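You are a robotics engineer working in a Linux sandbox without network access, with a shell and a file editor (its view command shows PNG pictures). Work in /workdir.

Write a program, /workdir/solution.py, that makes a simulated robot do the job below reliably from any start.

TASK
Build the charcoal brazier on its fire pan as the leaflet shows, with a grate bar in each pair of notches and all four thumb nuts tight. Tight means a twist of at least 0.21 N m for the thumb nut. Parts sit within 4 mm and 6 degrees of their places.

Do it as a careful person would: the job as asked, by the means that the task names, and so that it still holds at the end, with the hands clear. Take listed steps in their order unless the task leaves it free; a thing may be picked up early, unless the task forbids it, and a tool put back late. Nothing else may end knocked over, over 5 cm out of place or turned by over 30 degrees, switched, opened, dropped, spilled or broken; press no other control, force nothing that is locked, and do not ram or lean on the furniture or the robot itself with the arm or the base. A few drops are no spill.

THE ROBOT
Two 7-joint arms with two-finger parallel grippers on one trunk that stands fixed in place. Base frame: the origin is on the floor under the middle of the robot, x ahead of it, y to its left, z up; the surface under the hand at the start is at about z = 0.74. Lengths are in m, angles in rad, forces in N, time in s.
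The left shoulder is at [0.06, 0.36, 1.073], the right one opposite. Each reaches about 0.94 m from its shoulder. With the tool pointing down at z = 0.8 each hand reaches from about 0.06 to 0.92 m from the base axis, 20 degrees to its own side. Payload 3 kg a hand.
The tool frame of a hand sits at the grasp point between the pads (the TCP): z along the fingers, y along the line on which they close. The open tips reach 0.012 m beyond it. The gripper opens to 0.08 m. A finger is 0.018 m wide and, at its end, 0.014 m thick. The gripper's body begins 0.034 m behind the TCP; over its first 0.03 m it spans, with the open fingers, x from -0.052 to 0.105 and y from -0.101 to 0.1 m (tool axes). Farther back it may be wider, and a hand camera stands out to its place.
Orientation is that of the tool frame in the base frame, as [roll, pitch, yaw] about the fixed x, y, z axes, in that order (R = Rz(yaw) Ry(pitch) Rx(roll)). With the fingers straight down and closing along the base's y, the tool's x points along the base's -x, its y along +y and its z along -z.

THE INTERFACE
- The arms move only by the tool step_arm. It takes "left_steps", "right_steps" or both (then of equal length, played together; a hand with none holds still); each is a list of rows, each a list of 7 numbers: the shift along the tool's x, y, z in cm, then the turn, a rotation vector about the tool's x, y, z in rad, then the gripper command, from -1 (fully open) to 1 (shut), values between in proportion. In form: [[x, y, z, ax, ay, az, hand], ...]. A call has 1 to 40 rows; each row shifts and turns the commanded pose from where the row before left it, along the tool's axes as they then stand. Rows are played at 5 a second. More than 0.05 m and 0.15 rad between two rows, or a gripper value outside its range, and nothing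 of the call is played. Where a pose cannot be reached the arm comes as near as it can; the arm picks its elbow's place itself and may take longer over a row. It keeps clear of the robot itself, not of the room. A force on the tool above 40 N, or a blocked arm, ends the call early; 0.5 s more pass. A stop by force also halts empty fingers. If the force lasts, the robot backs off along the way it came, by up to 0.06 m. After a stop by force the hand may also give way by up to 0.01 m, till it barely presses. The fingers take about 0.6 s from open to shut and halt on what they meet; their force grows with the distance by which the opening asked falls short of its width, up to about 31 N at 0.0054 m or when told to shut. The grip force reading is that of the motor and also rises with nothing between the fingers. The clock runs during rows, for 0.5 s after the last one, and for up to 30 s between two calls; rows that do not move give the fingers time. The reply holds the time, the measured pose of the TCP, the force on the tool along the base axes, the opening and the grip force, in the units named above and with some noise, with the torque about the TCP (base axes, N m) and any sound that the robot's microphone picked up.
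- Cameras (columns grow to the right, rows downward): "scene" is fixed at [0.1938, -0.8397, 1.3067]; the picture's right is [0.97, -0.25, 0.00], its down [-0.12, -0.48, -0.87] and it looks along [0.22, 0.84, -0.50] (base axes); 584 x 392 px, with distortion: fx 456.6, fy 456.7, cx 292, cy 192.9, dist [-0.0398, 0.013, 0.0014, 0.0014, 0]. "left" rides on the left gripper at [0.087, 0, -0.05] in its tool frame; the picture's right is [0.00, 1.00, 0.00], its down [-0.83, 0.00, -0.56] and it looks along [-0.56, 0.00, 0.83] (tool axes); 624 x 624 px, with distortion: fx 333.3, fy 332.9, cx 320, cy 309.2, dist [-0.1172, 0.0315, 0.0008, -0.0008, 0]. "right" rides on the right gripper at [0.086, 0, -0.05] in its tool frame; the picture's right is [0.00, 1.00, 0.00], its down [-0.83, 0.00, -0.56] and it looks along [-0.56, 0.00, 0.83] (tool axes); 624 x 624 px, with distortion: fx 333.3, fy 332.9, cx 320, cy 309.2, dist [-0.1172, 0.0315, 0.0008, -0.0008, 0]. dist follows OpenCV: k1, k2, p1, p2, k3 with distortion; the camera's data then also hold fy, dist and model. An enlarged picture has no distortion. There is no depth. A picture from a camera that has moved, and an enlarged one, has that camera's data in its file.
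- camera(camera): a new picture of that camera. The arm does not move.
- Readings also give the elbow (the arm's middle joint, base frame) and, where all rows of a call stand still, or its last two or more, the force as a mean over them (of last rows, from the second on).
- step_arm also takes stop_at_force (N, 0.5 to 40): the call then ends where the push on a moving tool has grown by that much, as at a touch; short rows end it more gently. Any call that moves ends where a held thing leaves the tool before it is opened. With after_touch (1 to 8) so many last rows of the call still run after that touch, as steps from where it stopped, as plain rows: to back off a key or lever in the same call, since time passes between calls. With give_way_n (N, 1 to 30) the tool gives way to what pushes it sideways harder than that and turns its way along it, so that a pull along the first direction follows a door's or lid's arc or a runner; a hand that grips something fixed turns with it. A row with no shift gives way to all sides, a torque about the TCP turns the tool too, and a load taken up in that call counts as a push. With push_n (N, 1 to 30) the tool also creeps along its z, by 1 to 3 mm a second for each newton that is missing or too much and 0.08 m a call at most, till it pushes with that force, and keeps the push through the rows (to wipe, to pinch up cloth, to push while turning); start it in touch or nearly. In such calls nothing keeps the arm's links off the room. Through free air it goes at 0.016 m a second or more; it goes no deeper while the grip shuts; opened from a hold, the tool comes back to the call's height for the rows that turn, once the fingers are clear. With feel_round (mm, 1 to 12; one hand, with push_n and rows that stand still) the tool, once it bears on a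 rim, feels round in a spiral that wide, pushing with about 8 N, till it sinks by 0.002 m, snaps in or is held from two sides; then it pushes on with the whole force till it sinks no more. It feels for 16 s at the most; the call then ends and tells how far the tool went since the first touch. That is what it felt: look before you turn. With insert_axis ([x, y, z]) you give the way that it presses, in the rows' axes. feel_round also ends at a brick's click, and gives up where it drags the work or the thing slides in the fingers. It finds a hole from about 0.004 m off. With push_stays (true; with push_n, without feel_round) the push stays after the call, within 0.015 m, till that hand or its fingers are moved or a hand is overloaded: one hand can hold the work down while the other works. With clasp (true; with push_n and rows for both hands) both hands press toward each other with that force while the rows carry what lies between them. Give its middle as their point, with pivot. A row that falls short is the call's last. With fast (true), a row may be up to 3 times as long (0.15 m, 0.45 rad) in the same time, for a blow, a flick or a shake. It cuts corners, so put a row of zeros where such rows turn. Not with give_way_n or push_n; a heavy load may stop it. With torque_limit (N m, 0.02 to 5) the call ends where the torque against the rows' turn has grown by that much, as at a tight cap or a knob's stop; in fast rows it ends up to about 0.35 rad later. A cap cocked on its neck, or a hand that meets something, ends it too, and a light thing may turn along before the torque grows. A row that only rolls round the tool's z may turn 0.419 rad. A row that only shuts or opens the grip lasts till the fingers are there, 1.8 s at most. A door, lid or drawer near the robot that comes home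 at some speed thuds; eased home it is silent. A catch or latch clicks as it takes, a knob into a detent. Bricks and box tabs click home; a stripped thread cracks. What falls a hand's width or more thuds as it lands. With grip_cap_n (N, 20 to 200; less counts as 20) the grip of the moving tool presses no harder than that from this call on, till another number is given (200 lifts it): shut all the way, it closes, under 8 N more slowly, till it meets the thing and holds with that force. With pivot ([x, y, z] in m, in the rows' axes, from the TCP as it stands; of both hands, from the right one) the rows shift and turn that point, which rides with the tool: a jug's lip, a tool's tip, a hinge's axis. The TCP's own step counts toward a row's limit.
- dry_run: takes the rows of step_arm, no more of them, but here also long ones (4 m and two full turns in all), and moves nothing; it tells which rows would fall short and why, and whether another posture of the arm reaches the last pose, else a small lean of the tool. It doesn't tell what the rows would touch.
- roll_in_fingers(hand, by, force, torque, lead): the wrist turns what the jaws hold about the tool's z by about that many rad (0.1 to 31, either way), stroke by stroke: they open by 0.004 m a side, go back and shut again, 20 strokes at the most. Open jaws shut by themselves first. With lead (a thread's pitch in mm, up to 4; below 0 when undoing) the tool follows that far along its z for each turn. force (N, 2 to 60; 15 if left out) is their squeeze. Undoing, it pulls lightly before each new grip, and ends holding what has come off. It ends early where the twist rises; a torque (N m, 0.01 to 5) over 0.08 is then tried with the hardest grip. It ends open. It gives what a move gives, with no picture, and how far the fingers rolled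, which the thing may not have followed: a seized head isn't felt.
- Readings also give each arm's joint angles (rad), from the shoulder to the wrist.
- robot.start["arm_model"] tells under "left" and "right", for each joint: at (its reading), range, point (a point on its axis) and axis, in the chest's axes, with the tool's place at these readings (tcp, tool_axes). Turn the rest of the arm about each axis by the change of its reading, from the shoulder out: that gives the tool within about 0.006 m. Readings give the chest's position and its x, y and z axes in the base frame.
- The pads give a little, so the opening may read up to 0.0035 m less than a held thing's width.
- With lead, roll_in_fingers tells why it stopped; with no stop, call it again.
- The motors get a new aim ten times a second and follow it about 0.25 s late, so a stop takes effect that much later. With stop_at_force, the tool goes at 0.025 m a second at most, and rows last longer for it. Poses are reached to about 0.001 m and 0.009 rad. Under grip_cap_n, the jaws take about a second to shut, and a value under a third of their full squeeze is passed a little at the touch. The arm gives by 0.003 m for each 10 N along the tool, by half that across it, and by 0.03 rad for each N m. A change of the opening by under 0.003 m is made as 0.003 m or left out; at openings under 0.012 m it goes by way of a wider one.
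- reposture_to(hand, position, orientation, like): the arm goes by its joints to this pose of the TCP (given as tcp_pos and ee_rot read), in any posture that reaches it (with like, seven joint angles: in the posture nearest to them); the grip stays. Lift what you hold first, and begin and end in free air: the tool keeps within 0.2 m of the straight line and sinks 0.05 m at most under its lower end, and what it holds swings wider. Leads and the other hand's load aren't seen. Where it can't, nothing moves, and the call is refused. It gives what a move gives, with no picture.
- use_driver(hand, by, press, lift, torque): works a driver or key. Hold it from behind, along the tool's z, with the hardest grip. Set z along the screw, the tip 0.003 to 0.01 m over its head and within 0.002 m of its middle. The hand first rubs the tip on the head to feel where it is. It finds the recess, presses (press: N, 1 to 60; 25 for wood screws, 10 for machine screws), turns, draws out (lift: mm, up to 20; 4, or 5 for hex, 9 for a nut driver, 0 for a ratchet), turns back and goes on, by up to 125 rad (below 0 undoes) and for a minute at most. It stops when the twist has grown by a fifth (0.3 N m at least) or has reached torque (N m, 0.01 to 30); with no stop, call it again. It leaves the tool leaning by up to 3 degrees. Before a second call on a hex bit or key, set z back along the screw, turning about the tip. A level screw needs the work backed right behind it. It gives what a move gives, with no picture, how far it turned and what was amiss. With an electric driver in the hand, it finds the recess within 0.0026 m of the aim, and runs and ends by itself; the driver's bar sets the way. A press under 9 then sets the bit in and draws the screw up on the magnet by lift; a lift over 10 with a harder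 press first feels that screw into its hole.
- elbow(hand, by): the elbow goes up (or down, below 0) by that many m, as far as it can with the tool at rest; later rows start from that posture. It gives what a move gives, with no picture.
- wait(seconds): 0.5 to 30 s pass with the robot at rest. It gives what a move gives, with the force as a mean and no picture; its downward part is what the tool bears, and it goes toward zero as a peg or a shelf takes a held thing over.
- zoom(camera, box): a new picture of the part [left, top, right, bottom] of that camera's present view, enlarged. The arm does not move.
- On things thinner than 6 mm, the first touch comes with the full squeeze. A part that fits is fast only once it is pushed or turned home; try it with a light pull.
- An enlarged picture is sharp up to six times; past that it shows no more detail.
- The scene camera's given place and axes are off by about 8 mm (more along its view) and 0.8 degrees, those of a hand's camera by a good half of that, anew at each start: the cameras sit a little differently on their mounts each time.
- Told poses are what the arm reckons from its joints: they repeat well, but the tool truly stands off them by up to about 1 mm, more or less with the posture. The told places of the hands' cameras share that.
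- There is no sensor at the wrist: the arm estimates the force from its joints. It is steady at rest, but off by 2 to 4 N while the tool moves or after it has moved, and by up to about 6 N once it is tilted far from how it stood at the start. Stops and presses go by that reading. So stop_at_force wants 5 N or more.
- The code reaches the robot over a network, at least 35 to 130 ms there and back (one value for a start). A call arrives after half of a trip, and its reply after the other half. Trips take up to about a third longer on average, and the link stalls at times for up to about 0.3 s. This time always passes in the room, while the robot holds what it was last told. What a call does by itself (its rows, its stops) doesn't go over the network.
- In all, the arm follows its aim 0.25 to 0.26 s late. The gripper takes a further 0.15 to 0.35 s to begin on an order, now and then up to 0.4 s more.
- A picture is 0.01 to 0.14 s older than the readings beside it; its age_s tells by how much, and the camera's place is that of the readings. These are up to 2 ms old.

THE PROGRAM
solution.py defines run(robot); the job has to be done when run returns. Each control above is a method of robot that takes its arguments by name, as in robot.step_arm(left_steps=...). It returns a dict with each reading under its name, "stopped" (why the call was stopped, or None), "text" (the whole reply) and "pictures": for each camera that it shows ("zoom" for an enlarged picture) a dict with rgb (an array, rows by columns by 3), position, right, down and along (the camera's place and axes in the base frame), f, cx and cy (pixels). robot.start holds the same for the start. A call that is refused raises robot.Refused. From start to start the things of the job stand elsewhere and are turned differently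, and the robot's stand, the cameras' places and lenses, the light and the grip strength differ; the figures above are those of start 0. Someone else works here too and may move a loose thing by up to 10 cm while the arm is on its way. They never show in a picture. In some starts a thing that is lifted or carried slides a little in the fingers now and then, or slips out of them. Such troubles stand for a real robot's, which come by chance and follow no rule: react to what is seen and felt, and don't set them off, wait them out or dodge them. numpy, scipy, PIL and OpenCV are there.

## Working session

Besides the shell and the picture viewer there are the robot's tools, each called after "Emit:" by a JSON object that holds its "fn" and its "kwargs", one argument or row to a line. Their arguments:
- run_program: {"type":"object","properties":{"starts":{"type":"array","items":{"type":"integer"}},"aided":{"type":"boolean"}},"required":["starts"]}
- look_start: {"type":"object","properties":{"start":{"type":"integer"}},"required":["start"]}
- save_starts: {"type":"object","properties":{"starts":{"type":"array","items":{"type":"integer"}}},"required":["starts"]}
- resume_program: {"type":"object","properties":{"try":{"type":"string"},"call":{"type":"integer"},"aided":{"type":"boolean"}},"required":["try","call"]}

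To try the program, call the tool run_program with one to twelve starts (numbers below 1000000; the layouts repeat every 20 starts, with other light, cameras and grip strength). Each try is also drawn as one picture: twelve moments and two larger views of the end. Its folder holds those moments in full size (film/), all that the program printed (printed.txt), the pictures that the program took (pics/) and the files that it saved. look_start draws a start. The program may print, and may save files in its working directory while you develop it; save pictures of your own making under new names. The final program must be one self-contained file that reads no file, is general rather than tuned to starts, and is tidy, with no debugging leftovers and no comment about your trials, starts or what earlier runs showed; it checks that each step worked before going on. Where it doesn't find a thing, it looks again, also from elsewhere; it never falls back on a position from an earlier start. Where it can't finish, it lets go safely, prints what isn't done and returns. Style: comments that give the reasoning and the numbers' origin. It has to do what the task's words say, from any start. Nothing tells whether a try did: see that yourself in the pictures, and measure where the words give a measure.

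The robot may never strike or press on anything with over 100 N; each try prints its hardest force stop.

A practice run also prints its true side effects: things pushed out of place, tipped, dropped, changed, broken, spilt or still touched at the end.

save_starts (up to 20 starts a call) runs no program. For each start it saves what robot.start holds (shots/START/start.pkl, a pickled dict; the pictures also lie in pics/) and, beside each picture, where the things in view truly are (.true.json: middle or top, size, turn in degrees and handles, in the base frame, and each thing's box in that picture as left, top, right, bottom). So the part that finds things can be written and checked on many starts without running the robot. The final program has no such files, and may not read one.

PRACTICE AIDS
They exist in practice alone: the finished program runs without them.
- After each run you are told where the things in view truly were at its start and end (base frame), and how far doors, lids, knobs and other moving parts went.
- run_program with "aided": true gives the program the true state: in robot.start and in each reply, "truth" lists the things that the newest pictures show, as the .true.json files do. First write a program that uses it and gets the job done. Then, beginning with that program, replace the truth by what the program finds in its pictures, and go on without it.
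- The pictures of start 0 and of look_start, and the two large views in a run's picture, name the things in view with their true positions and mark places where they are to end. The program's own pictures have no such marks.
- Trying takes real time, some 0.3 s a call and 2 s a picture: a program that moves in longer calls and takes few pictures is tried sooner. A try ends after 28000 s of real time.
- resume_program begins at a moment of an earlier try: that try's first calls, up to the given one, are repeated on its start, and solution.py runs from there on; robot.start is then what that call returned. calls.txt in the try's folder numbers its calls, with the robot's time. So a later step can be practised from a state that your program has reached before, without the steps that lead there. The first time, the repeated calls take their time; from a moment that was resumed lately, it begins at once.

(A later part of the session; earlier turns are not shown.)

Emit:
{"fn": "run_program", "kwargs": {
  "starts": [204,200,206,211,213,214,216,205,210,212,215,203],
  "aided": true
}}

```text
start 204: the program ran to its end; ended at 2315 s after 1393 calls; force stops 0; side effects: none; picture: runs/040_start204/film.png
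truly, at the start (base frame, m): grooved post middle [0.312, -0.047, 0.785], turned 172.0 degrees; grate bar middle [0.223, 0.329, 0.748], turned -86.0 degrees; grooved post middle [0.261, -0.038, 0.785], turned 156.0 degrees; grate bar middle [0.282, 0.478, 0.748], turned -88.0 degrees; grooved post middle [0.249, 0.04, 0.785], turned 54.0 degrees; grate bar middle [0.335, 0.468, 0.748], turned -88.0 degrees; grooved post middle [0.416, -0.268, 0.785], turned -62.0 degrees; grate bar middle [0.38, 0.438, 0.748], turned -87.0 degrees; vented wind plate middle [0.508, -0.132, 0.791], turned -114.0 degrees; notched side plate middle [0.426, -0.095, 0.791], turned -114.0 degrees; top rail middle [0.435, 0.573, 0.744], turned -88.0 degrees; vented wind plate middle [0.549, -0.151, 0.791], turned -114.0 degrees; notched side plate middle [0.467, -0.114, 0.791], turned -114.0 degrees; top rail middle [0.637, 0.548, 0.744], turned -22.0 degrees; thumb nut middle [0.479, 0.374, 0.747], turned -45.0 degrees; thumb nut middle [0.33, -0.233, 0.747], turned -57.0 degrees
truly, at the end (base frame, m): grooved post middle [0.495, 0.045, 0.809], turned 179.0 degrees; grate bar middle [0.223, 0.329, 0.748], turned -86.0 degrees; grooved post middle [0.305, 0.045, 0.809], turned -178.0 degrees; grate bar middle [0.381, 0.16, 0.845], turned -90.0 degrees; grooved post middle [0.305, 0.275, 0.809], turned 0.0 degrees; grate bar middle [0.421, 0.16, 0.845], turned -90.0 degrees; grooved post middle [0.495, 0.275, 0.809], turned 0.0 degrees; grate bar middle [0.461, 0.159, 0.845], turned -90.0 degrees; vented wind plate middle [0.304, 0.159, 0.807], turned -90.0 degrees; notched side plate middle [0.4, 0.275, 0.807], turned 0.0 degrees; top rail middle [0.435, 0.573, 0.744], turned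 -88.0 degrees; vented wind plate middle [0.495, 0.161, 0.807], turned -90.0 degrees; notched side plate middle [0.4, 0.046, 0.807], turned 0.0 degrees; thumb nut middle [0.479, 0.374, 0.747], turned -45.0 degrees; thumb nut middle [0.33, -0.233, 0.747], turned -57.0 degrees; thumb nut middle [0.57, 0.069, 0.747], turned 159.0 degrees
Setback: the left arm could not reach where it was sent.
Setback: no grate bar was found that can be taken.
Setback: the left arm could not reach where it was sent.
Setback: no grate bar was found that can be taken.
Setback: the left arm could not reach where it was sent.
Setback: no grate bar was found that can be taken.
Setback: the left arm could not reach where it was sent.
Setback: no grate bar was found that can be taken.
Setback: the left arm could not reach where it was sent.
Setback: no grate bar was found that can be taken.
Setback: the left arm could not reach where it was sent.
Setback: no grate bar was found that can be taken.
FAILED
END 11

start 200: the program ran to its end; ended at 4885 s after 2564 calls; force stops 0; side effects: none; picture: runs/040_start200/film.png
truly, at the start (base frame, m): grooved post middle [0.567, 0.14, 0.785], turned 36.0 degrees; grate bar middle [0.229, 0.398, 0.748], turned -96.0 degrees; grooved post middle [0.301, -0.309, 0.785], turned -7.0 degrees; grate bar middle [0.291, 0.395, 0.748], turned -95.0 degrees; grooved post middle [0.252, -0.365, 0.785], turned 140.0 degrees; grate bar middle [0.352, 0.353, 0.748], turned -90.0 degrees; grooved post middle [0.335, -0.214, 0.785], turned -68.0 degrees; grate bar middle [0.394, 0.363, 0.748], turned -89.0 degrees; vented wind plate middle [0.498, -0.237, 0.791], turned -81.0 degrees; notched side plate middle [0.409, -0.25,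 0.791], turned -81.0 degrees; top rail middle [0.443, 0.331, 0.744], turned -94.0 degrees; vented wind plate middle [0.543, -0.23, 0.791], turned -81.0 degrees; notched side plate middle [0.454, -0.243, 0.791], turned -81.0 degrees; top rail middle [0.513, 0.37, 0.744], turned -79.0 degrees; thumb nut middle [0.572, 0.034, 0.747], turned 57.0 degrees; thumb nut middle [0.335, -0.141, 0.747], turned 145.0 degrees
truly, at the end (base frame, m): grooved post middle [0.494, 0.173, 0.809], turned -2.0 degrees; grate bar middle [0.335, 0.062, 0.845], turned -92.0 degrees; grooved post middle [0.488, -0.057, 0.809], turned 0.0 degrees; grate bar middle [0.375, 0.06, 0.845], turned 89.0 degrees; grooved post middle [0.297, -0.052, 0.809], turned 89.0 degrees; grate bar middle [0.455, 0.059, 0.845], turned -92.0 degrees; grooved post middle [0.303, 0.178, 0.809], turned -2.0 degrees; grate bar middle [0.415, 0.059, 0.845], turned -91.0 degrees; vented wind plate middle [0.3, 0.064, 0.807], turned -92.0 degrees; notched side plate middle [0.392, -0.055, 0.807], turned 178.0 degrees; top rail middle [0.392, -0.055, 0.858], turned 179.0 degrees; vented wind plate middle [0.491, 0.058, 0.807], turned -92.0 degrees; notched side plate middle [0.398, 0.175, 0.807], turned -2.0 degrees; top rail middle [0.399, 0.175, 0.858], turned -2.0 degrees; thumb nut middle [0.494, 0.173, 0.869], turned 3.0 degrees; thumb nut middle [0.298, -0.052, 0.869], turned 102.0 degrees
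Setback: the thumb nut slipped out of the fingers.
Setback: the grate bar is no longer where it was.
Setback: the top rail slipped out of the fingers.
Setback: the thumb nut slipped out of the fingers.
Setback: the upturned nut slipped out of the fingers.
Setback: the thumb nut lay upside down.
Setback: the thumb nut does not come tight.
Setback: the thumb nut does not sit in its place.
END 18

start 206: the program ran to its end; ended at 2375 s after 1294 calls; force stops 0; side effects: none; picture: runs/040_start206/film.png
truly, at the start (base frame, m): grooved post middle [0.26, -0.298, 0.785], turned 150.0 degrees; grate bar middle [0.225, 0.128, 0.748], turned -85.0 degrees; grooved post middle [0.239, -0.388, 0.785], turned -40.0 degrees; grate bar middle [0.284, 0.306, 0.748], turned -92.0 degrees; grooved post middle [0.391, -0.428, 0.785], turned 98.0 degrees; grate bar middle [0.324, 0.29, 0.748], turned -92.0 degrees; grooved post middle [0.549, -0.458, 0.785], turned 18.0 degrees; grate bar middle [0.369, 0.296, 0.748], turned -89.0 degrees; vented wind plate middle [0.477, -0.313, 0.791], turned -98.0 degrees; notched side plate middle [0.388, -0.301, 0.791], turned -98.0 degrees; top rail middle [0.433, 0.245, 0.744], turned -92.0 degrees; vented wind plate middle [0.522, -0.319, 0.791], turned -98.0 degrees; notched side plate middle [0.432, -0.307, 0.791], turned -98.0 degrees; top rail middle [0.537, 0.359, 0.744], turned 60.0 degrees; thumb nut middle [0.531, 0.161, 0.747], turned 156.0 degrees; thumb nut middle [0.33, -0.54, 0.747], turned 109.0 degrees
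truly, at the end (base frame, m): grooved post middle [0.494, -0.154, 0.809], turned -179.0 degrees; grate bar middle [0.338, -0.04, 0.845], turned -90.0 degrees; grooved post middle [0.303, -0.155, 0.809], turned 89.0 degrees; grate bar middle [0.419, -0.04, 0.845], turned -90.0 degrees; grooved post middle [0.303, 0.076, 0.809], turned 91.0 degrees; grate bar middle [0.458, -0.039, 0.845], turned -90.0 degrees; grooved post middle [0.494, 0.075, 0.809], turned 90.0 degrees; grate bar middle [0.378, -0.04, 0.845], turned -90.0 degrees; vented wind plate middle [0.303, -0.04, 0.807], turned -90.0 degrees; notched side plate middle [0.399, -0.155, 0.807], turned -180.0 degrees; top rail middle [0.398, -0.155, 0.858], turned -180.0 degrees; vented wind plate middle [0.493, -0.04, 0.807], turned -90.0 degrees; notched side plate middle [0.398, 0.076, 0.807], turned 0.0 degrees; top rail middle [0.399, 0.076, 0.858], turned -180.0 degrees; thumb nut middle [0.493, 0.075, 0.869], turned 164.0 degrees; thumb nut middle [0.304, -0.155, 0.869], turned 180.0 degrees
Setback: the post slipped out of the fingers.
END 18

start 211: the program ran to its end; ended at 3139 s after 1661 calls; force stops 0; side effects: none; picture: runs/040_start211/film.png
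truly, at the start (base frame, m): grooved post middle [0.595, 0.03, 0.785], turned 28.0 degrees; grate bar middle [0.241, 0.198, 0.748], turned 86.0 degrees; grooved post middle [0.48, -0.109, 0.785], turned 20.0 degrees; grate bar middle [0.291, 0.381, 0.748], turned -93.0 degrees; grooved post middle [0.394, -0.387, 0.785], turned -85.0 degrees; grate bar middle [0.34, 0.386, 0.748], turned -90.0 degrees; grooved post middle [0.336, -0.332, 0.785], turned 149.0 degrees; grate bar middle [0.378, 0.356, 0.748], turned -89.0 degrees; vented wind plate middle [0.512, -0.252, 0.791], turned -101.0 degrees; notched side plate middle [0.423, -0.234, 0.791], turned -101.0 degrees; top rail middle [0.427, 0.358, 0.744], turned -92.0 degrees; vented wind plate middle [0.556, -0.26, 0.791], turned -101.0 degrees; notched side plate middle [0.468, -0.243, 0.791], turned -101.0 degrees; top rail middle [0.502, 0.359, 0.744], turned -76.0 degrees; thumb nut middle [0.602, 0.25, 0.747], turned -171.0 degrees; thumb nut middle [0.336, -0.145, 0.747], turned -28.0 degrees
truly, at the end (base frame, m): grooved post middle [0.494, 0.175, 0.809], turned -1.0 degrees; grate bar middle [0.457, 0.061, 0.845], turned 90.0 degrees; grooved post middle [0.304, 0.175, 0.809], turned 0.0 degrees; grate bar middle [0.337, 0.06, 0.845], turned 90.0 degrees; grooved post middle [0.492, -0.055, 0.809], turned 1.0 degrees; grate bar middle [0.378, 0.06, 0.845], turned -90.0 degrees; grooved post middle [0.302, -0.055, 0.809], turned -178.0 degrees; grate bar middle [0.417, 0.06, 0.845], turned -90.0 degrees; vented wind plate middle [0.303, 0.061, 0.807], turned -90.0 degrees; notched side plate middle [0.398, -0.055, 0.807], turned 180.0 degrees; top rail middle [0.397, 0.175, 0.858], turned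 0.0 degrees; vented wind plate middle [0.493, 0.059, 0.807], turned -90.0 degrees; notched side plate middle [0.398, 0.176, 0.807], turned 0.0 degrees; top rail middle [0.397, -0.055, 0.858], turned -180.0 degrees; thumb nut middle [0.493, 0.174, 0.869], turned 88.0 degrees; thumb nut middle [0.303, 0.175, 0.869], turned -33.0 degrees
Setback: the left arm could not reach where it was sent.
Setback: the thumb nut slipped out of the fingers.
Setback: the thumb nut lay upside down.
END 18

start 213: the program ran to its end; ended at 3656 s after 1949 calls; force stops 1, the hardest at 40 N; side effects: none; picture: runs/040_start213/film.png
truly, at the start (base frame, m): grooved post middle [0.541, -0.424, 0.785], turned -24.0 degrees; grooved post middle [0.323, -0.416, 0.785], turned -91.0 degrees; grate bar middle [0.297, 0.302, 0.748], turned -87.0 degrees; grooved post middle [0.485, -0.401, 0.785], turned 146.0 degrees; grate bar middle [0.342, 0.298, 0.748], turned -92.0 degrees; grooved post middle [0.533, -0.281, 0.785], turned 175.0 degrees; grate bar middle [0.39, 0.298, 0.748], turned -91.0 degrees; vented wind plate middle [0.391, -0.258, 0.791], turned -97.0 degrees; notched side plate middle [0.301, -0.248, 0.791], turned -97.0 degrees; top rail middle [0.442, 0.305, 0.744], turned 89.0 degrees; vented wind plate middle [0.436, -0.263, 0.791], turned -97.0 degrees; notched side plate middle [0.346, -0.253, 0.791], turned -97.0 degrees; top rail middle [0.597, 0.362, 0.744], turned 88.0 degrees; thumb nut middle [0.58, -0.03, 0.747], turned 56.0 degrees; thumb nut middle [0.557, -0.13, 0.747], turned 19.0 degrees; thumb nut middle [0.58, 0.105, 0.747], turned -46.0 degrees
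truly, at the end (base frame, m): grooved post middle [0.494, 0.123, 0.809], turned 91.0 degrees; grate bar middle [0.339, 0.009, 0.845], turned -90.0 degrees; grooved post middle [0.303, -0.106, 0.809], turned -92.0 degrees; grate bar middle [0.378, 0.008, 0.845], turned 90.0 degrees; grooved post middle [0.493, -0.107, 0.809], turned 179.0 degrees; grate bar middle [0.458, 0.009, 0.845], turned -90.0 degrees; grooved post middle [0.304, 0.124, 0.809], turned 180.0 degrees; grate bar middle [0.418, 0.008, 0.845], turned -90.0 degrees; vented wind plate middle [0.304, 0.009, 0.807], turned -90.0 degrees; notched side plate middle [0.398, -0.107, 0.807], turned 180.0 degrees; top rail middle [0.398, 0.123, 0.858], turned 180.0 degrees; vented wind plate middle [0.494, 0.008, 0.807], turned -90.0 degrees; notched side plate middle [0.398, 0.124, 0.807], turned 0.0 degrees; top rail middle [0.398, -0.107, 0.858], turned 0.0 degrees; thumb nut middle [0.303, 0.124, 0.869], turned 67.0 degrees; thumb nut middle [0.493, -0.107, 0.869], turned 57.0 degrees
Setback: the right arm could not reach where it was sent.
Setback: the grate bar is no longer where it was.
Setback: the grate bar slipped out of the fingers.
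Setback: the thumb nut slipped out of the fingers.
END 18

start 214: the program ran to its end; ended at 3143 s after 1678 calls; force stops 0; side effects: none; picture: runs/040_start214/film.png
truly, at the start (base frame, m): grooved post middle [0.227, -0.201, 0.785], turned 144.0 degrees; grate bar middle [0.238, 0.266, 0.748], turned -78.0 degrees; grooved post middle [0.37, -0.237, 0.785], turned -11.0 degrees; grate bar middle [0.298, 0.374, 0.748], turned 88.0 degrees; grooved post middle [0.562, -0.137, 0.785], turned 11.0 degrees; grate bar middle [0.338, 0.308, 0.748], turned -88.0 degrees; grooved post middle [0.308, -0.337, 0.785], turned -158.0 degrees; grate bar middle [0.384, 0.286, 0.748], turned 87.0 degrees; vented wind plate middle [0.562, -0.319, 0.791], turned -106.0 degrees; notched side plate middle [0.476, -0.294, 0.791], turned -106.0 degrees; top rail middle [0.439, 0.328, 0.744], turned -87.0 degrees; vented wind plate middle [0.606, -0.331, 0.791], turned -106.0 degrees; notched side plate middle [0.519, -0.307, 0.791], turned -106.0 degrees; top rail middle [0.535, 0.302, 0.744], turned -89.0 degrees; thumb nut middle [0.552, 0.078, 0.747], turned -84.0 degrees; thumb nut middle [0.475, -0.165, 0.747], turned -71.0 degrees
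truly, at the end (base frame, m): grooved post middle [0.302, -0.105, 0.809], turned 180.0 degrees; grate bar middle [0.339, 0.011, 0.845], turned -91.0 degrees; grooved post middle [0.494, 0.124, 0.809], turned -1.0 degrees; grate bar middle [0.378, 0.009, 0.845], turned -90.0 degrees; grooved post middle [0.305, 0.125, 0.809], turned 88.0 degrees; grate bar middle [0.419, 0.009, 0.845], turned -90.0 degrees; grooved post middle [0.492, -0.107, 0.809], turned -91.0 degrees; grate bar middle [0.459, 0.009, 0.845], turned 89.0 degrees; vented wind plate middle [0.304, 0.01, 0.807], turned -91.0 degrees; notched side plate middle [0.4, 0.124, 0.807], turned 0.0 degrees; top rail middle [0.397, -0.105, 0.858], turned 179.0 degrees; vented wind plate middle [0.493, 0.007, 0.807], turned -90.0 degrees; notched side plate middle [0.398, -0.106, 0.807], turned 179.0 degrees; top rail middle [0.401, 0.124, 0.858], turned -1.0 degrees; thumb nut middle [0.492, -0.107, 0.869], turned 5.0 degrees; thumb nut middle [0.302, -0.105, 0.869], turned -157.0 degrees
Setback: the post slipped out of the fingers.
Setback: the post slipped out of the fingers.
Setback: the grate bar is no longer where it was.
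Setback: no thumb nut was found that can be taken.
END 18

start 216: the program ran to its end; ended at 2229 s after 1198 calls; force stops 0; side effects: none; picture: runs/040_start216/film.png
truly, at the start (base frame, m): grooved post middle [0.6, 0.076, 0.785], turned -141.0 degrees; grate bar middle [0.241, 0.418, 0.748], turned -84.0 degrees; grooved post middle [0.244, -0.144, 0.785], turned 134.0 degrees; grate bar middle [0.299, 0.411, 0.748], turned -91.0 degrees; grooved post middle [0.349, -0.217, 0.785], turned 86.0 degrees; grate bar middle [0.34, 0.429, 0.748], turned -93.0 degrees; grooved post middle [0.657, -0.188, 0.785], turned -163.0 degrees; grate bar middle [0.384, 0.41, 0.748], turned -90.0 degrees; vented wind plate middle [0.519, -0.181, 0.791], turned -83.0 degrees; notched side plate middle [0.429, -0.192, 0.791], turned -83.0 degrees; top rail middle [0.436, 0.427, 0.744], turned -94.0 degrees; vented wind plate middle [0.563, -0.175, 0.791], turned -83.0 degrees; notched side plate middle [0.474, -0.186, 0.791], turned -83.0 degrees; top rail middle [0.579, 0.476, 0.744], turned -149.0 degrees; thumb nut middle [0.61, 0.146, 0.747], turned -22.0 degrees; thumb nut middle [0.374, -0.064, 0.747], turned -95.0 degrees
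truly, at the end (base frame, m): grooved post middle [0.494, -0.006, 0.809], turned -180.0 degrees; grate bar middle [0.379, 0.109, 0.845], turned -90.0 degrees; grooved post middle [0.495, 0.223, 0.809], turned 179.0 degrees; grate bar middle [0.339, 0.11, 0.845], turned 89.0 degrees; grooved post middle [0.303, -0.005, 0.809], turned 89.0 degrees; grate bar middle [0.419, 0.109, 0.845], turned -90.0 degrees; grooved post middle [0.306, 0.225, 0.809], turned -89.0 degrees; grate bar middle [0.46, 0.108, 0.845], turned -91.0 degrees; vented wind plate middle [0.304, 0.11, 0.807], turned -91.0 degrees; notched side plate middle [0.4, 0.224, 0.807], turned -1.0 degrees; top rail middle [0.4, 0.224, 0.858], turned -1.0 degrees; vented wind plate middle [0.494, 0.109, 0.807], turned -91.0 degrees; notched side plate middle [0.398, -0.006, 0.807], turned -1.0 degrees; top rail middle [0.398, -0.006, 0.858], turned -1.0 degrees; thumb nut middle [0.493, -0.007, 0.869], turned -112.0 degrees; thumb nut middle [0.305, 0.225, 0.869], turned -27.0 degrees
END 18

start 205: the program ran to its end; ended at 2012 s after 1105 calls; force stops 0; side effects: none; picture: runs/040_start205/film.png
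truly, at the start (base frame, m): grooved post middle [0.349, -0.117, 0.785], turned 87.0 degrees; grate bar middle [0.322, 0.281, 0.748], turned -88.0 degrees; grooved post middle [0.422, -0.331, 0.785], turned -154.0 degrees; grate bar middle [0.38, 0.36, 0.748], turned -93.0 degrees; grooved post middle [0.324, -0.339, 0.785], turned 4.0 degrees; grate bar middle [0.433, 0.35, 0.748], turned 85.0 degrees; grooved post middle [0.484, -0.108, 0.785], turned 142.0 degrees; grate bar middle [0.486, 0.346, 0.748], turned -89.0 degrees; vented wind plate middle [0.605, -0.285, 0.791], turned -114.0 degrees; notched side plate middle [0.523, -0.249, 0.791], turned -114.0 degrees; top rail middle [0.528, 0.364, 0.744], turned -91.0 degrees; vented wind plate middle [0.647, -0.303, 0.791], turned -114.0 degrees; notched side plate middle [0.564, -0.267, 0.791], turned -114.0 degrees; top rail middle [0.59, 0.357, 0.744], turned -87.0 degrees; thumb nut middle [0.721, 0.427, 0.747], turned -19.0 degrees; thumb nut middle [0.331, 0.057, 0.747], turned -144.0 degrees
truly, at the end (base frame, m): grooved post middle [0.595, 0.175, 0.809], turned 90.0 degrees; grate bar middle [0.559, 0.06, 0.845], turned -90.0 degrees; grooved post middle [0.594, -0.056, 0.809], turned -92.0 degrees; grate bar middle [0.479, 0.059, 0.845], turned -90.0 degrees; grooved post middle [0.404, -0.055, 0.809], turned 0.0 degrees; grate bar middle [0.519, 0.06, 0.845], turned 90.0 degrees; grooved post middle [0.405, 0.175, 0.809], turned 88.0 degrees; grate bar middle [0.439, 0.06, 0.845], turned -90.0 degrees; vented wind plate middle [0.594, 0.06, 0.807], turned -90.0 degrees; notched side plate middle [0.5, 0.174, 0.807], turned 0.0 degrees; top rail middle [0.5, 0.175, 0.858], turned 0.0 degrees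; vented wind plate middle [0.404, 0.06, 0.807], turned -90.0 degrees; notched side plate middle [0.499, -0.055, 0.807], turned -180.0 degrees; top rail middle [0.498, -0.055, 0.858], turned 0.0 degrees; thumb nut middle [0.594, 0.175, 0.869], turned -60.0 degrees; thumb nut middle [0.594, -0.055, 0.869], turned 109.0 degrees
END 18

start 210: the program ran to its end; ended at 2384 s after 1337 calls; force stops 0; side effects: none; picture: runs/040_start210/film.png
truly, at the start (base frame, m): grooved post middle [0.408, -0.157, 0.785], turned -127.0 degrees; grate bar middle [0.299, 0.414, 0.748], turned -90.0 degrees; grooved post middle [0.399, -0.226, 0.785], turned -175.0 degrees; grate bar middle [0.346, 0.346, 0.748], turned -89.0 degrees; grooved post middle [0.373, -0.379, 0.785], turned -78.0 degrees; grate bar middle [0.388, 0.357, 0.748], turned -90.0 degrees; grooved post middle [0.608, -0.111, 0.785], turned 34.0 degrees; grate bar middle [0.422, 0.39, 0.748], turned -91.0 degrees; vented wind plate middle [0.578, -0.258, 0.791], turned -98.0 degrees; notched side plate middle [0.489, -0.245, 0.791], turned -98.0 degrees; top rail middle [0.476, 0.367, 0.744], turned -88.0 degrees; vented wind plate middle [0.623, -0.264, 0.791], turned -98.0 degrees; notched side plate middle [0.533, -0.252, 0.791], turned -98.0 degrees; top rail middle [0.559, 0.365, 0.744], turned -95.0 degrees; thumb nut middle [0.606, -0.014, 0.747], turned 82.0 degrees; thumb nut middle [0.414, -0.305, 0.747], turned 161.0 degrees
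truly, at the end (base frame, m): grooved post middle [0.546, 0.175, 0.809], turned -90.0 degrees; grate bar middle [0.471, 0.059, 0.845], turned -90.0 degrees; grooved post middle [0.545, -0.056, 0.809], turned -89.0 degrees; grate bar middle [0.511, 0.059, 0.845], turned -90.0 degrees; grooved post middle [0.355, -0.055, 0.809], turned -1.0 degrees; grate bar middle [0.391, 0.059, 0.845], turned -90.0 degrees; grooved post middle [0.356, 0.175, 0.809], turned 0.0 degrees; grate bar middle [0.43, 0.059, 0.845], turned -90.0 degrees; vented wind plate middle [0.355, 0.06, 0.807], turned -90.0 degrees; notched side plate middle [0.45, -0.056, 0.807], turned 179.0 degrees; top rail middle [0.45, -0.055, 0.858], turned 180.0 degrees; vented wind plate middle [0.546, 0.059, 0.807], turned -90.0 degrees; notched side plate middle [0.451, 0.175, 0.807], turned 0.0 degrees; top rail middle [0.45, 0.174, 0.858], turned 0.0 degrees; thumb nut middle [0.355, 0.175, 0.869], turned -48.0 degrees; thumb nut middle [0.355, -0.055, 0.869], turned -156.0 degrees
Setback: the thumb nut slipped out of the fingers.
Setback: the grate bar slipped out of the fingers.
END 18

start 212: the program ran to its end; ended at 2498 s after 1335 calls; force stops 0; side effects: none; picture: runs/040_start212/film.png
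truly, at the start (base frame, m): grooved post middle [0.472, -0.287, 0.785], turned -109.0 degrees; grate bar middle [0.225, 0.456, 0.748], turned -82.0 degrees; grooved post middle [0.293, -0.071, 0.785], turned 17.0 degrees; grate bar middle [0.294, 0.483, 0.748], turned -90.0 degrees; grooved post middle [0.422, -0.306, 0.785], turned -170.0 degrees; grate bar middle [0.336, 0.476, 0.748], turned -87.0 degrees; grooved post middle [0.347, -0.344, 0.785], turned 27.0 degrees; grate bar middle [0.386, 0.47, 0.748], turned -86.0 degrees; vented wind plate middle [0.551, -0.166, 0.791], turned -107.0 degrees; notched side plate middle [0.464, -0.14, 0.791], turned -107.0 degrees; top rail middle [0.437, 0.46, 0.744], turned -90.0 degrees; vented wind plate middle [0.594, -0.179, 0.791], turned -107.0 degrees; notched side plate middle [0.507, -0.153, 0.791], turned -107.0 degrees; top rail middle [0.598, 0.536, 0.744], turned -160.0 degrees; thumb nut middle [0.596, 0.291, 0.747], turned -62.0 degrees; thumb nut middle [0.238, 0.063, 0.747], turned 170.0 degrees
truly, at the end (base frame, m): grooved post middle [0.495, 0.045, 0.809], turned -89.0 degrees; grate bar middle [0.339, 0.158, 0.845], turned 90.0 degrees; grooved post middle [0.494, 0.275, 0.809], turned 1.0 degrees; grate bar middle [0.42, 0.161, 0.845], turned -90.0 degrees; grooved post middle [0.303, 0.274, 0.809], turned -90.0 degrees; grate bar middle [0.379, 0.159, 0.845], turned -89.0 degrees; grooved post middle [0.305, 0.044, 0.809], turned 90.0 degrees; grate bar middle [0.459, 0.16, 0.845], turned -90.0 degrees; vented wind plate middle [0.494, 0.159, 0.807], turned -90.0 degrees; notched side plate middle [0.398, 0.275, 0.807], turned 0.0 degrees; top rail middle [0.399, 0.275, 0.858], turned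 0.0 degrees; vented wind plate middle [0.304, 0.16, 0.807], turned -90.0 degrees; notched side plate middle [0.4, 0.045, 0.807], turned 0.0 degrees; top rail middle [0.401, 0.045, 0.858], turned -180.0 degrees; thumb nut middle [0.495, 0.046, 0.869], turned -150.0 degrees; thumb nut middle [0.303, 0.274, 0.869], turned -119.0 degrees
Setback: the grate bar is no longer where it was.
END 18

start 215: the program ran to its end; ended at 3058 s after 1775 calls; force stops 0; side effects: none; picture: runs/040_start215/film.png
truly, at the start (base frame, m): grooved post middle [0.618, -0.097, 0.785], turned -132.0 degrees; grate bar middle [0.264, 0.411, 0.748], turned -91.0 degrees; grooved post middle [0.717, -0.163, 0.785], turned 130.0 degrees; grate bar middle [0.335, 0.412, 0.748], turned -95.0 degrees; grooved post middle [0.304, -0.208, 0.785], turned -79.0 degrees; grate bar middle [0.394, 0.438, 0.748], turned -92.0 degrees; grooved post middle [0.495, -0.379, 0.785], turned -76.0 degrees; grate bar middle [0.445, 0.419, 0.748], turned -86.0 degrees; vented wind plate middle [0.498, -0.206, 0.791], turned -78.0 degrees; notched side plate middle [0.41, -0.225, 0.791], turned -78.0 degrees; top rail middle [0.496, 0.434, 0.744], turned 91.0 degrees; vented wind plate middle [0.542, -0.197, 0.791], turned -78.0 degrees; notched side plate middle [0.454, -0.215, 0.791], turned -78.0 degrees; top rail middle [0.563, 0.396, 0.744], turned -83.0 degrees; thumb nut middle [0.633, 0.303, 0.747], turned -171.0 degrees; thumb nut middle [0.285, -0.106, 0.747], turned -33.0 degrees
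truly, at the end (base frame, m): grooved post middle [0.543, -0.004, 0.809], turned -96.0 degrees; grate bar middle [0.429, 0.113, 0.845], turned 90.0 degrees; grooved post middle [0.354, -0.004, 0.809], turned -173.0 degrees; grate bar middle [0.47, 0.11, 0.845], turned -90.0 degrees; grooved post middle [0.544, 0.226, 0.809], turned -89.0 degrees; grate bar middle [0.51, 0.11, 0.845], turned -90.0 degrees; grooved post middle [0.353, 0.226, 0.809], turned -89.0 degrees; grate bar middle [0.389, 0.11, 0.845], turned -90.0 degrees; vented wind plate middle [0.545, 0.112, 0.807], turned -90.0 degrees; notched side plate middle [0.45, 0.226, 0.807], turned 0.0 degrees; top rail middle [0.449, -0.005, 0.858], turned 180.0 degrees; vented wind plate middle [0.352, 0.11, 0.807], turned -90.0 degrees; notched side plate middle [0.449, -0.003, 0.807], turned 0.0 degrees; top rail middle [0.449, 0.225, 0.858], turned 0.0 degrees; thumb nut middle [0.354, -0.005, 0.869], turned 82.0 degrees; thumb nut middle [0.543, 0.225, 0.869], turned -32.0 degrees
Setback: the vented wind plate slipped out of the fingers.
Setback: the notched side plate is no longer where it was.
Setback: the notched side plate is no longer where it was.
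Setback: the grate bar slipped out of the fingers.
Setback: the grate bar slipped out of the fingers.
Setback: the top rail slipped out of the fingers.
END 18

start 203: the program ran to its end; ended at 2257 s after 1276 calls; force stops 1, the hardest at 54 N; side effects: none; picture: runs/040_start203/film.png
truly, at the start (base frame, m): grooved post middle [0.674, -0.196, 0.785], turned -89.0 degrees; grate bar middle [0.277, 0.466, 0.748], turned -90.0 degrees; grooved post middle [0.45, -0.109, 0.785], turned 99.0 degrees; grate bar middle [0.339, 0.411, 0.748], turned -95.0 degrees; grooved post middle [0.384, -0.115, 0.785], turned -60.0 degrees; grate bar middle [0.391, 0.359, 0.748], turned -94.0 degrees; grooved post middle [0.454, -0.452, 0.785], turned -132.0 degrees; grate bar middle [0.441, 0.366, 0.748], turned -85.0 degrees; vented wind plate middle [0.494, -0.262, 0.791], turned -78.0 degrees; notched side plate middle [0.407, -0.282, 0.791], turned -78.0 degrees; top rail middle [0.493, 0.425, 0.744], turned 88.0 degrees; vented wind plate middle [0.538, -0.252, 0.791], turned -78.0 degrees; notched side plate middle [0.45, -0.272, 0.791], turned -78.0 degrees; top rail middle [0.56, 0.385, 0.744], turned -86.0 degrees; thumb nut middle [0.568, 0.238, 0.747], turned 118.0 degrees; thumb nut middle [0.598, 0.027, 0.747], turned -62.0 degrees
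truly, at the end (base frame, m): grooved post middle [0.354, 0.176, 0.809], turned -91.0 degrees; grate bar middle [0.389, 0.06, 0.845], turned 89.0 degrees; grooved post middle [0.545, 0.174, 0.809], turned 179.0 degrees; grate bar middle [0.429, 0.06, 0.845], turned -91.0 degrees; grooved post middle [0.352, -0.054, 0.809], turned -91.0 degrees; grate bar middle [0.509, 0.06, 0.845], turned -91.0 degrees; grooved post middle [0.542, -0.056, 0.809], turned -90.0 degrees; grate bar middle [0.469, 0.059, 0.845], turned -91.0 degrees; vented wind plate middle [0.353, 0.061, 0.807], turned -90.0 degrees; notched side plate middle [0.447, -0.056, 0.807], turned 179.0 degrees; top rail middle [0.45, 0.175, 0.858], turned 180.0 degrees; vented wind plate middle [0.544, 0.059, 0.807], turned -91.0 degrees; notched side plate middle [0.45, 0.175, 0.807], turned 0.0 degrees; top rail middle [0.448, -0.054, 0.858], turned 179.0 degrees; thumb nut middle [0.542, -0.056, 0.869], turned -78.0 degrees; thumb nut middle [0.545, 0.174, 0.869], turned -128.0 degrees
Setback: it found no way there; nothing moved.
Setback: the top rail slipped out of the fingers.
END 18
```

```bash
cd /workdir; wc -l src/*.py; cat build.sh lg.sh; cat runs/040_start204/dbg.txt | wc -l
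```

```text
   290 src/a_base.py
   216 src/b_vision.py
   253 src/c_arm.py
    69 src/d_find.py
   123 src/e_bench.py
   816 src/f_build.py
    15 src/y_run.py
   143 src/z_dev.py
    42 src/z_exp.py
    17 src/z_foot.py
    40 src/z_inj.py
    41 src/z_reach.py
    10 src/z_run1.py
    10 src/z_run2.py
    47 src/z_test.py
  2132 total
#!/bin/bash
cd /workdir; cat src/[a-y]_*.py $1 > solution.py; python3 -c "import ast;ast.parse(open('solution.py').read())"; wc -l solution.py
#!/bin/bash
# lg.sh run [from-call] [to-call] [width]
awk -v n=${2:-0} -v m=${3:-99999} '{c=$1; gsub(/[\[\]]/,"",c); if (c+0>=n && c+0<=m) print}' runs/$1/dbg.txt | grep -v "relocate\|fit#.* inspect\|update\|pick_for [0-9]\|set_in [0-9]\|checkpoint\|PRINT" | sed 's/  */ /g; s/\[ /[/g; s/ [0-9]*s$//; s/ q \[.*//; s/stopped in row . (.* hand): //; s/the force on the tool changed by.*/FORCE/; s/the [a-z]* tool went since the first touch/went/' | cut -c1-${4:-170}
472
```

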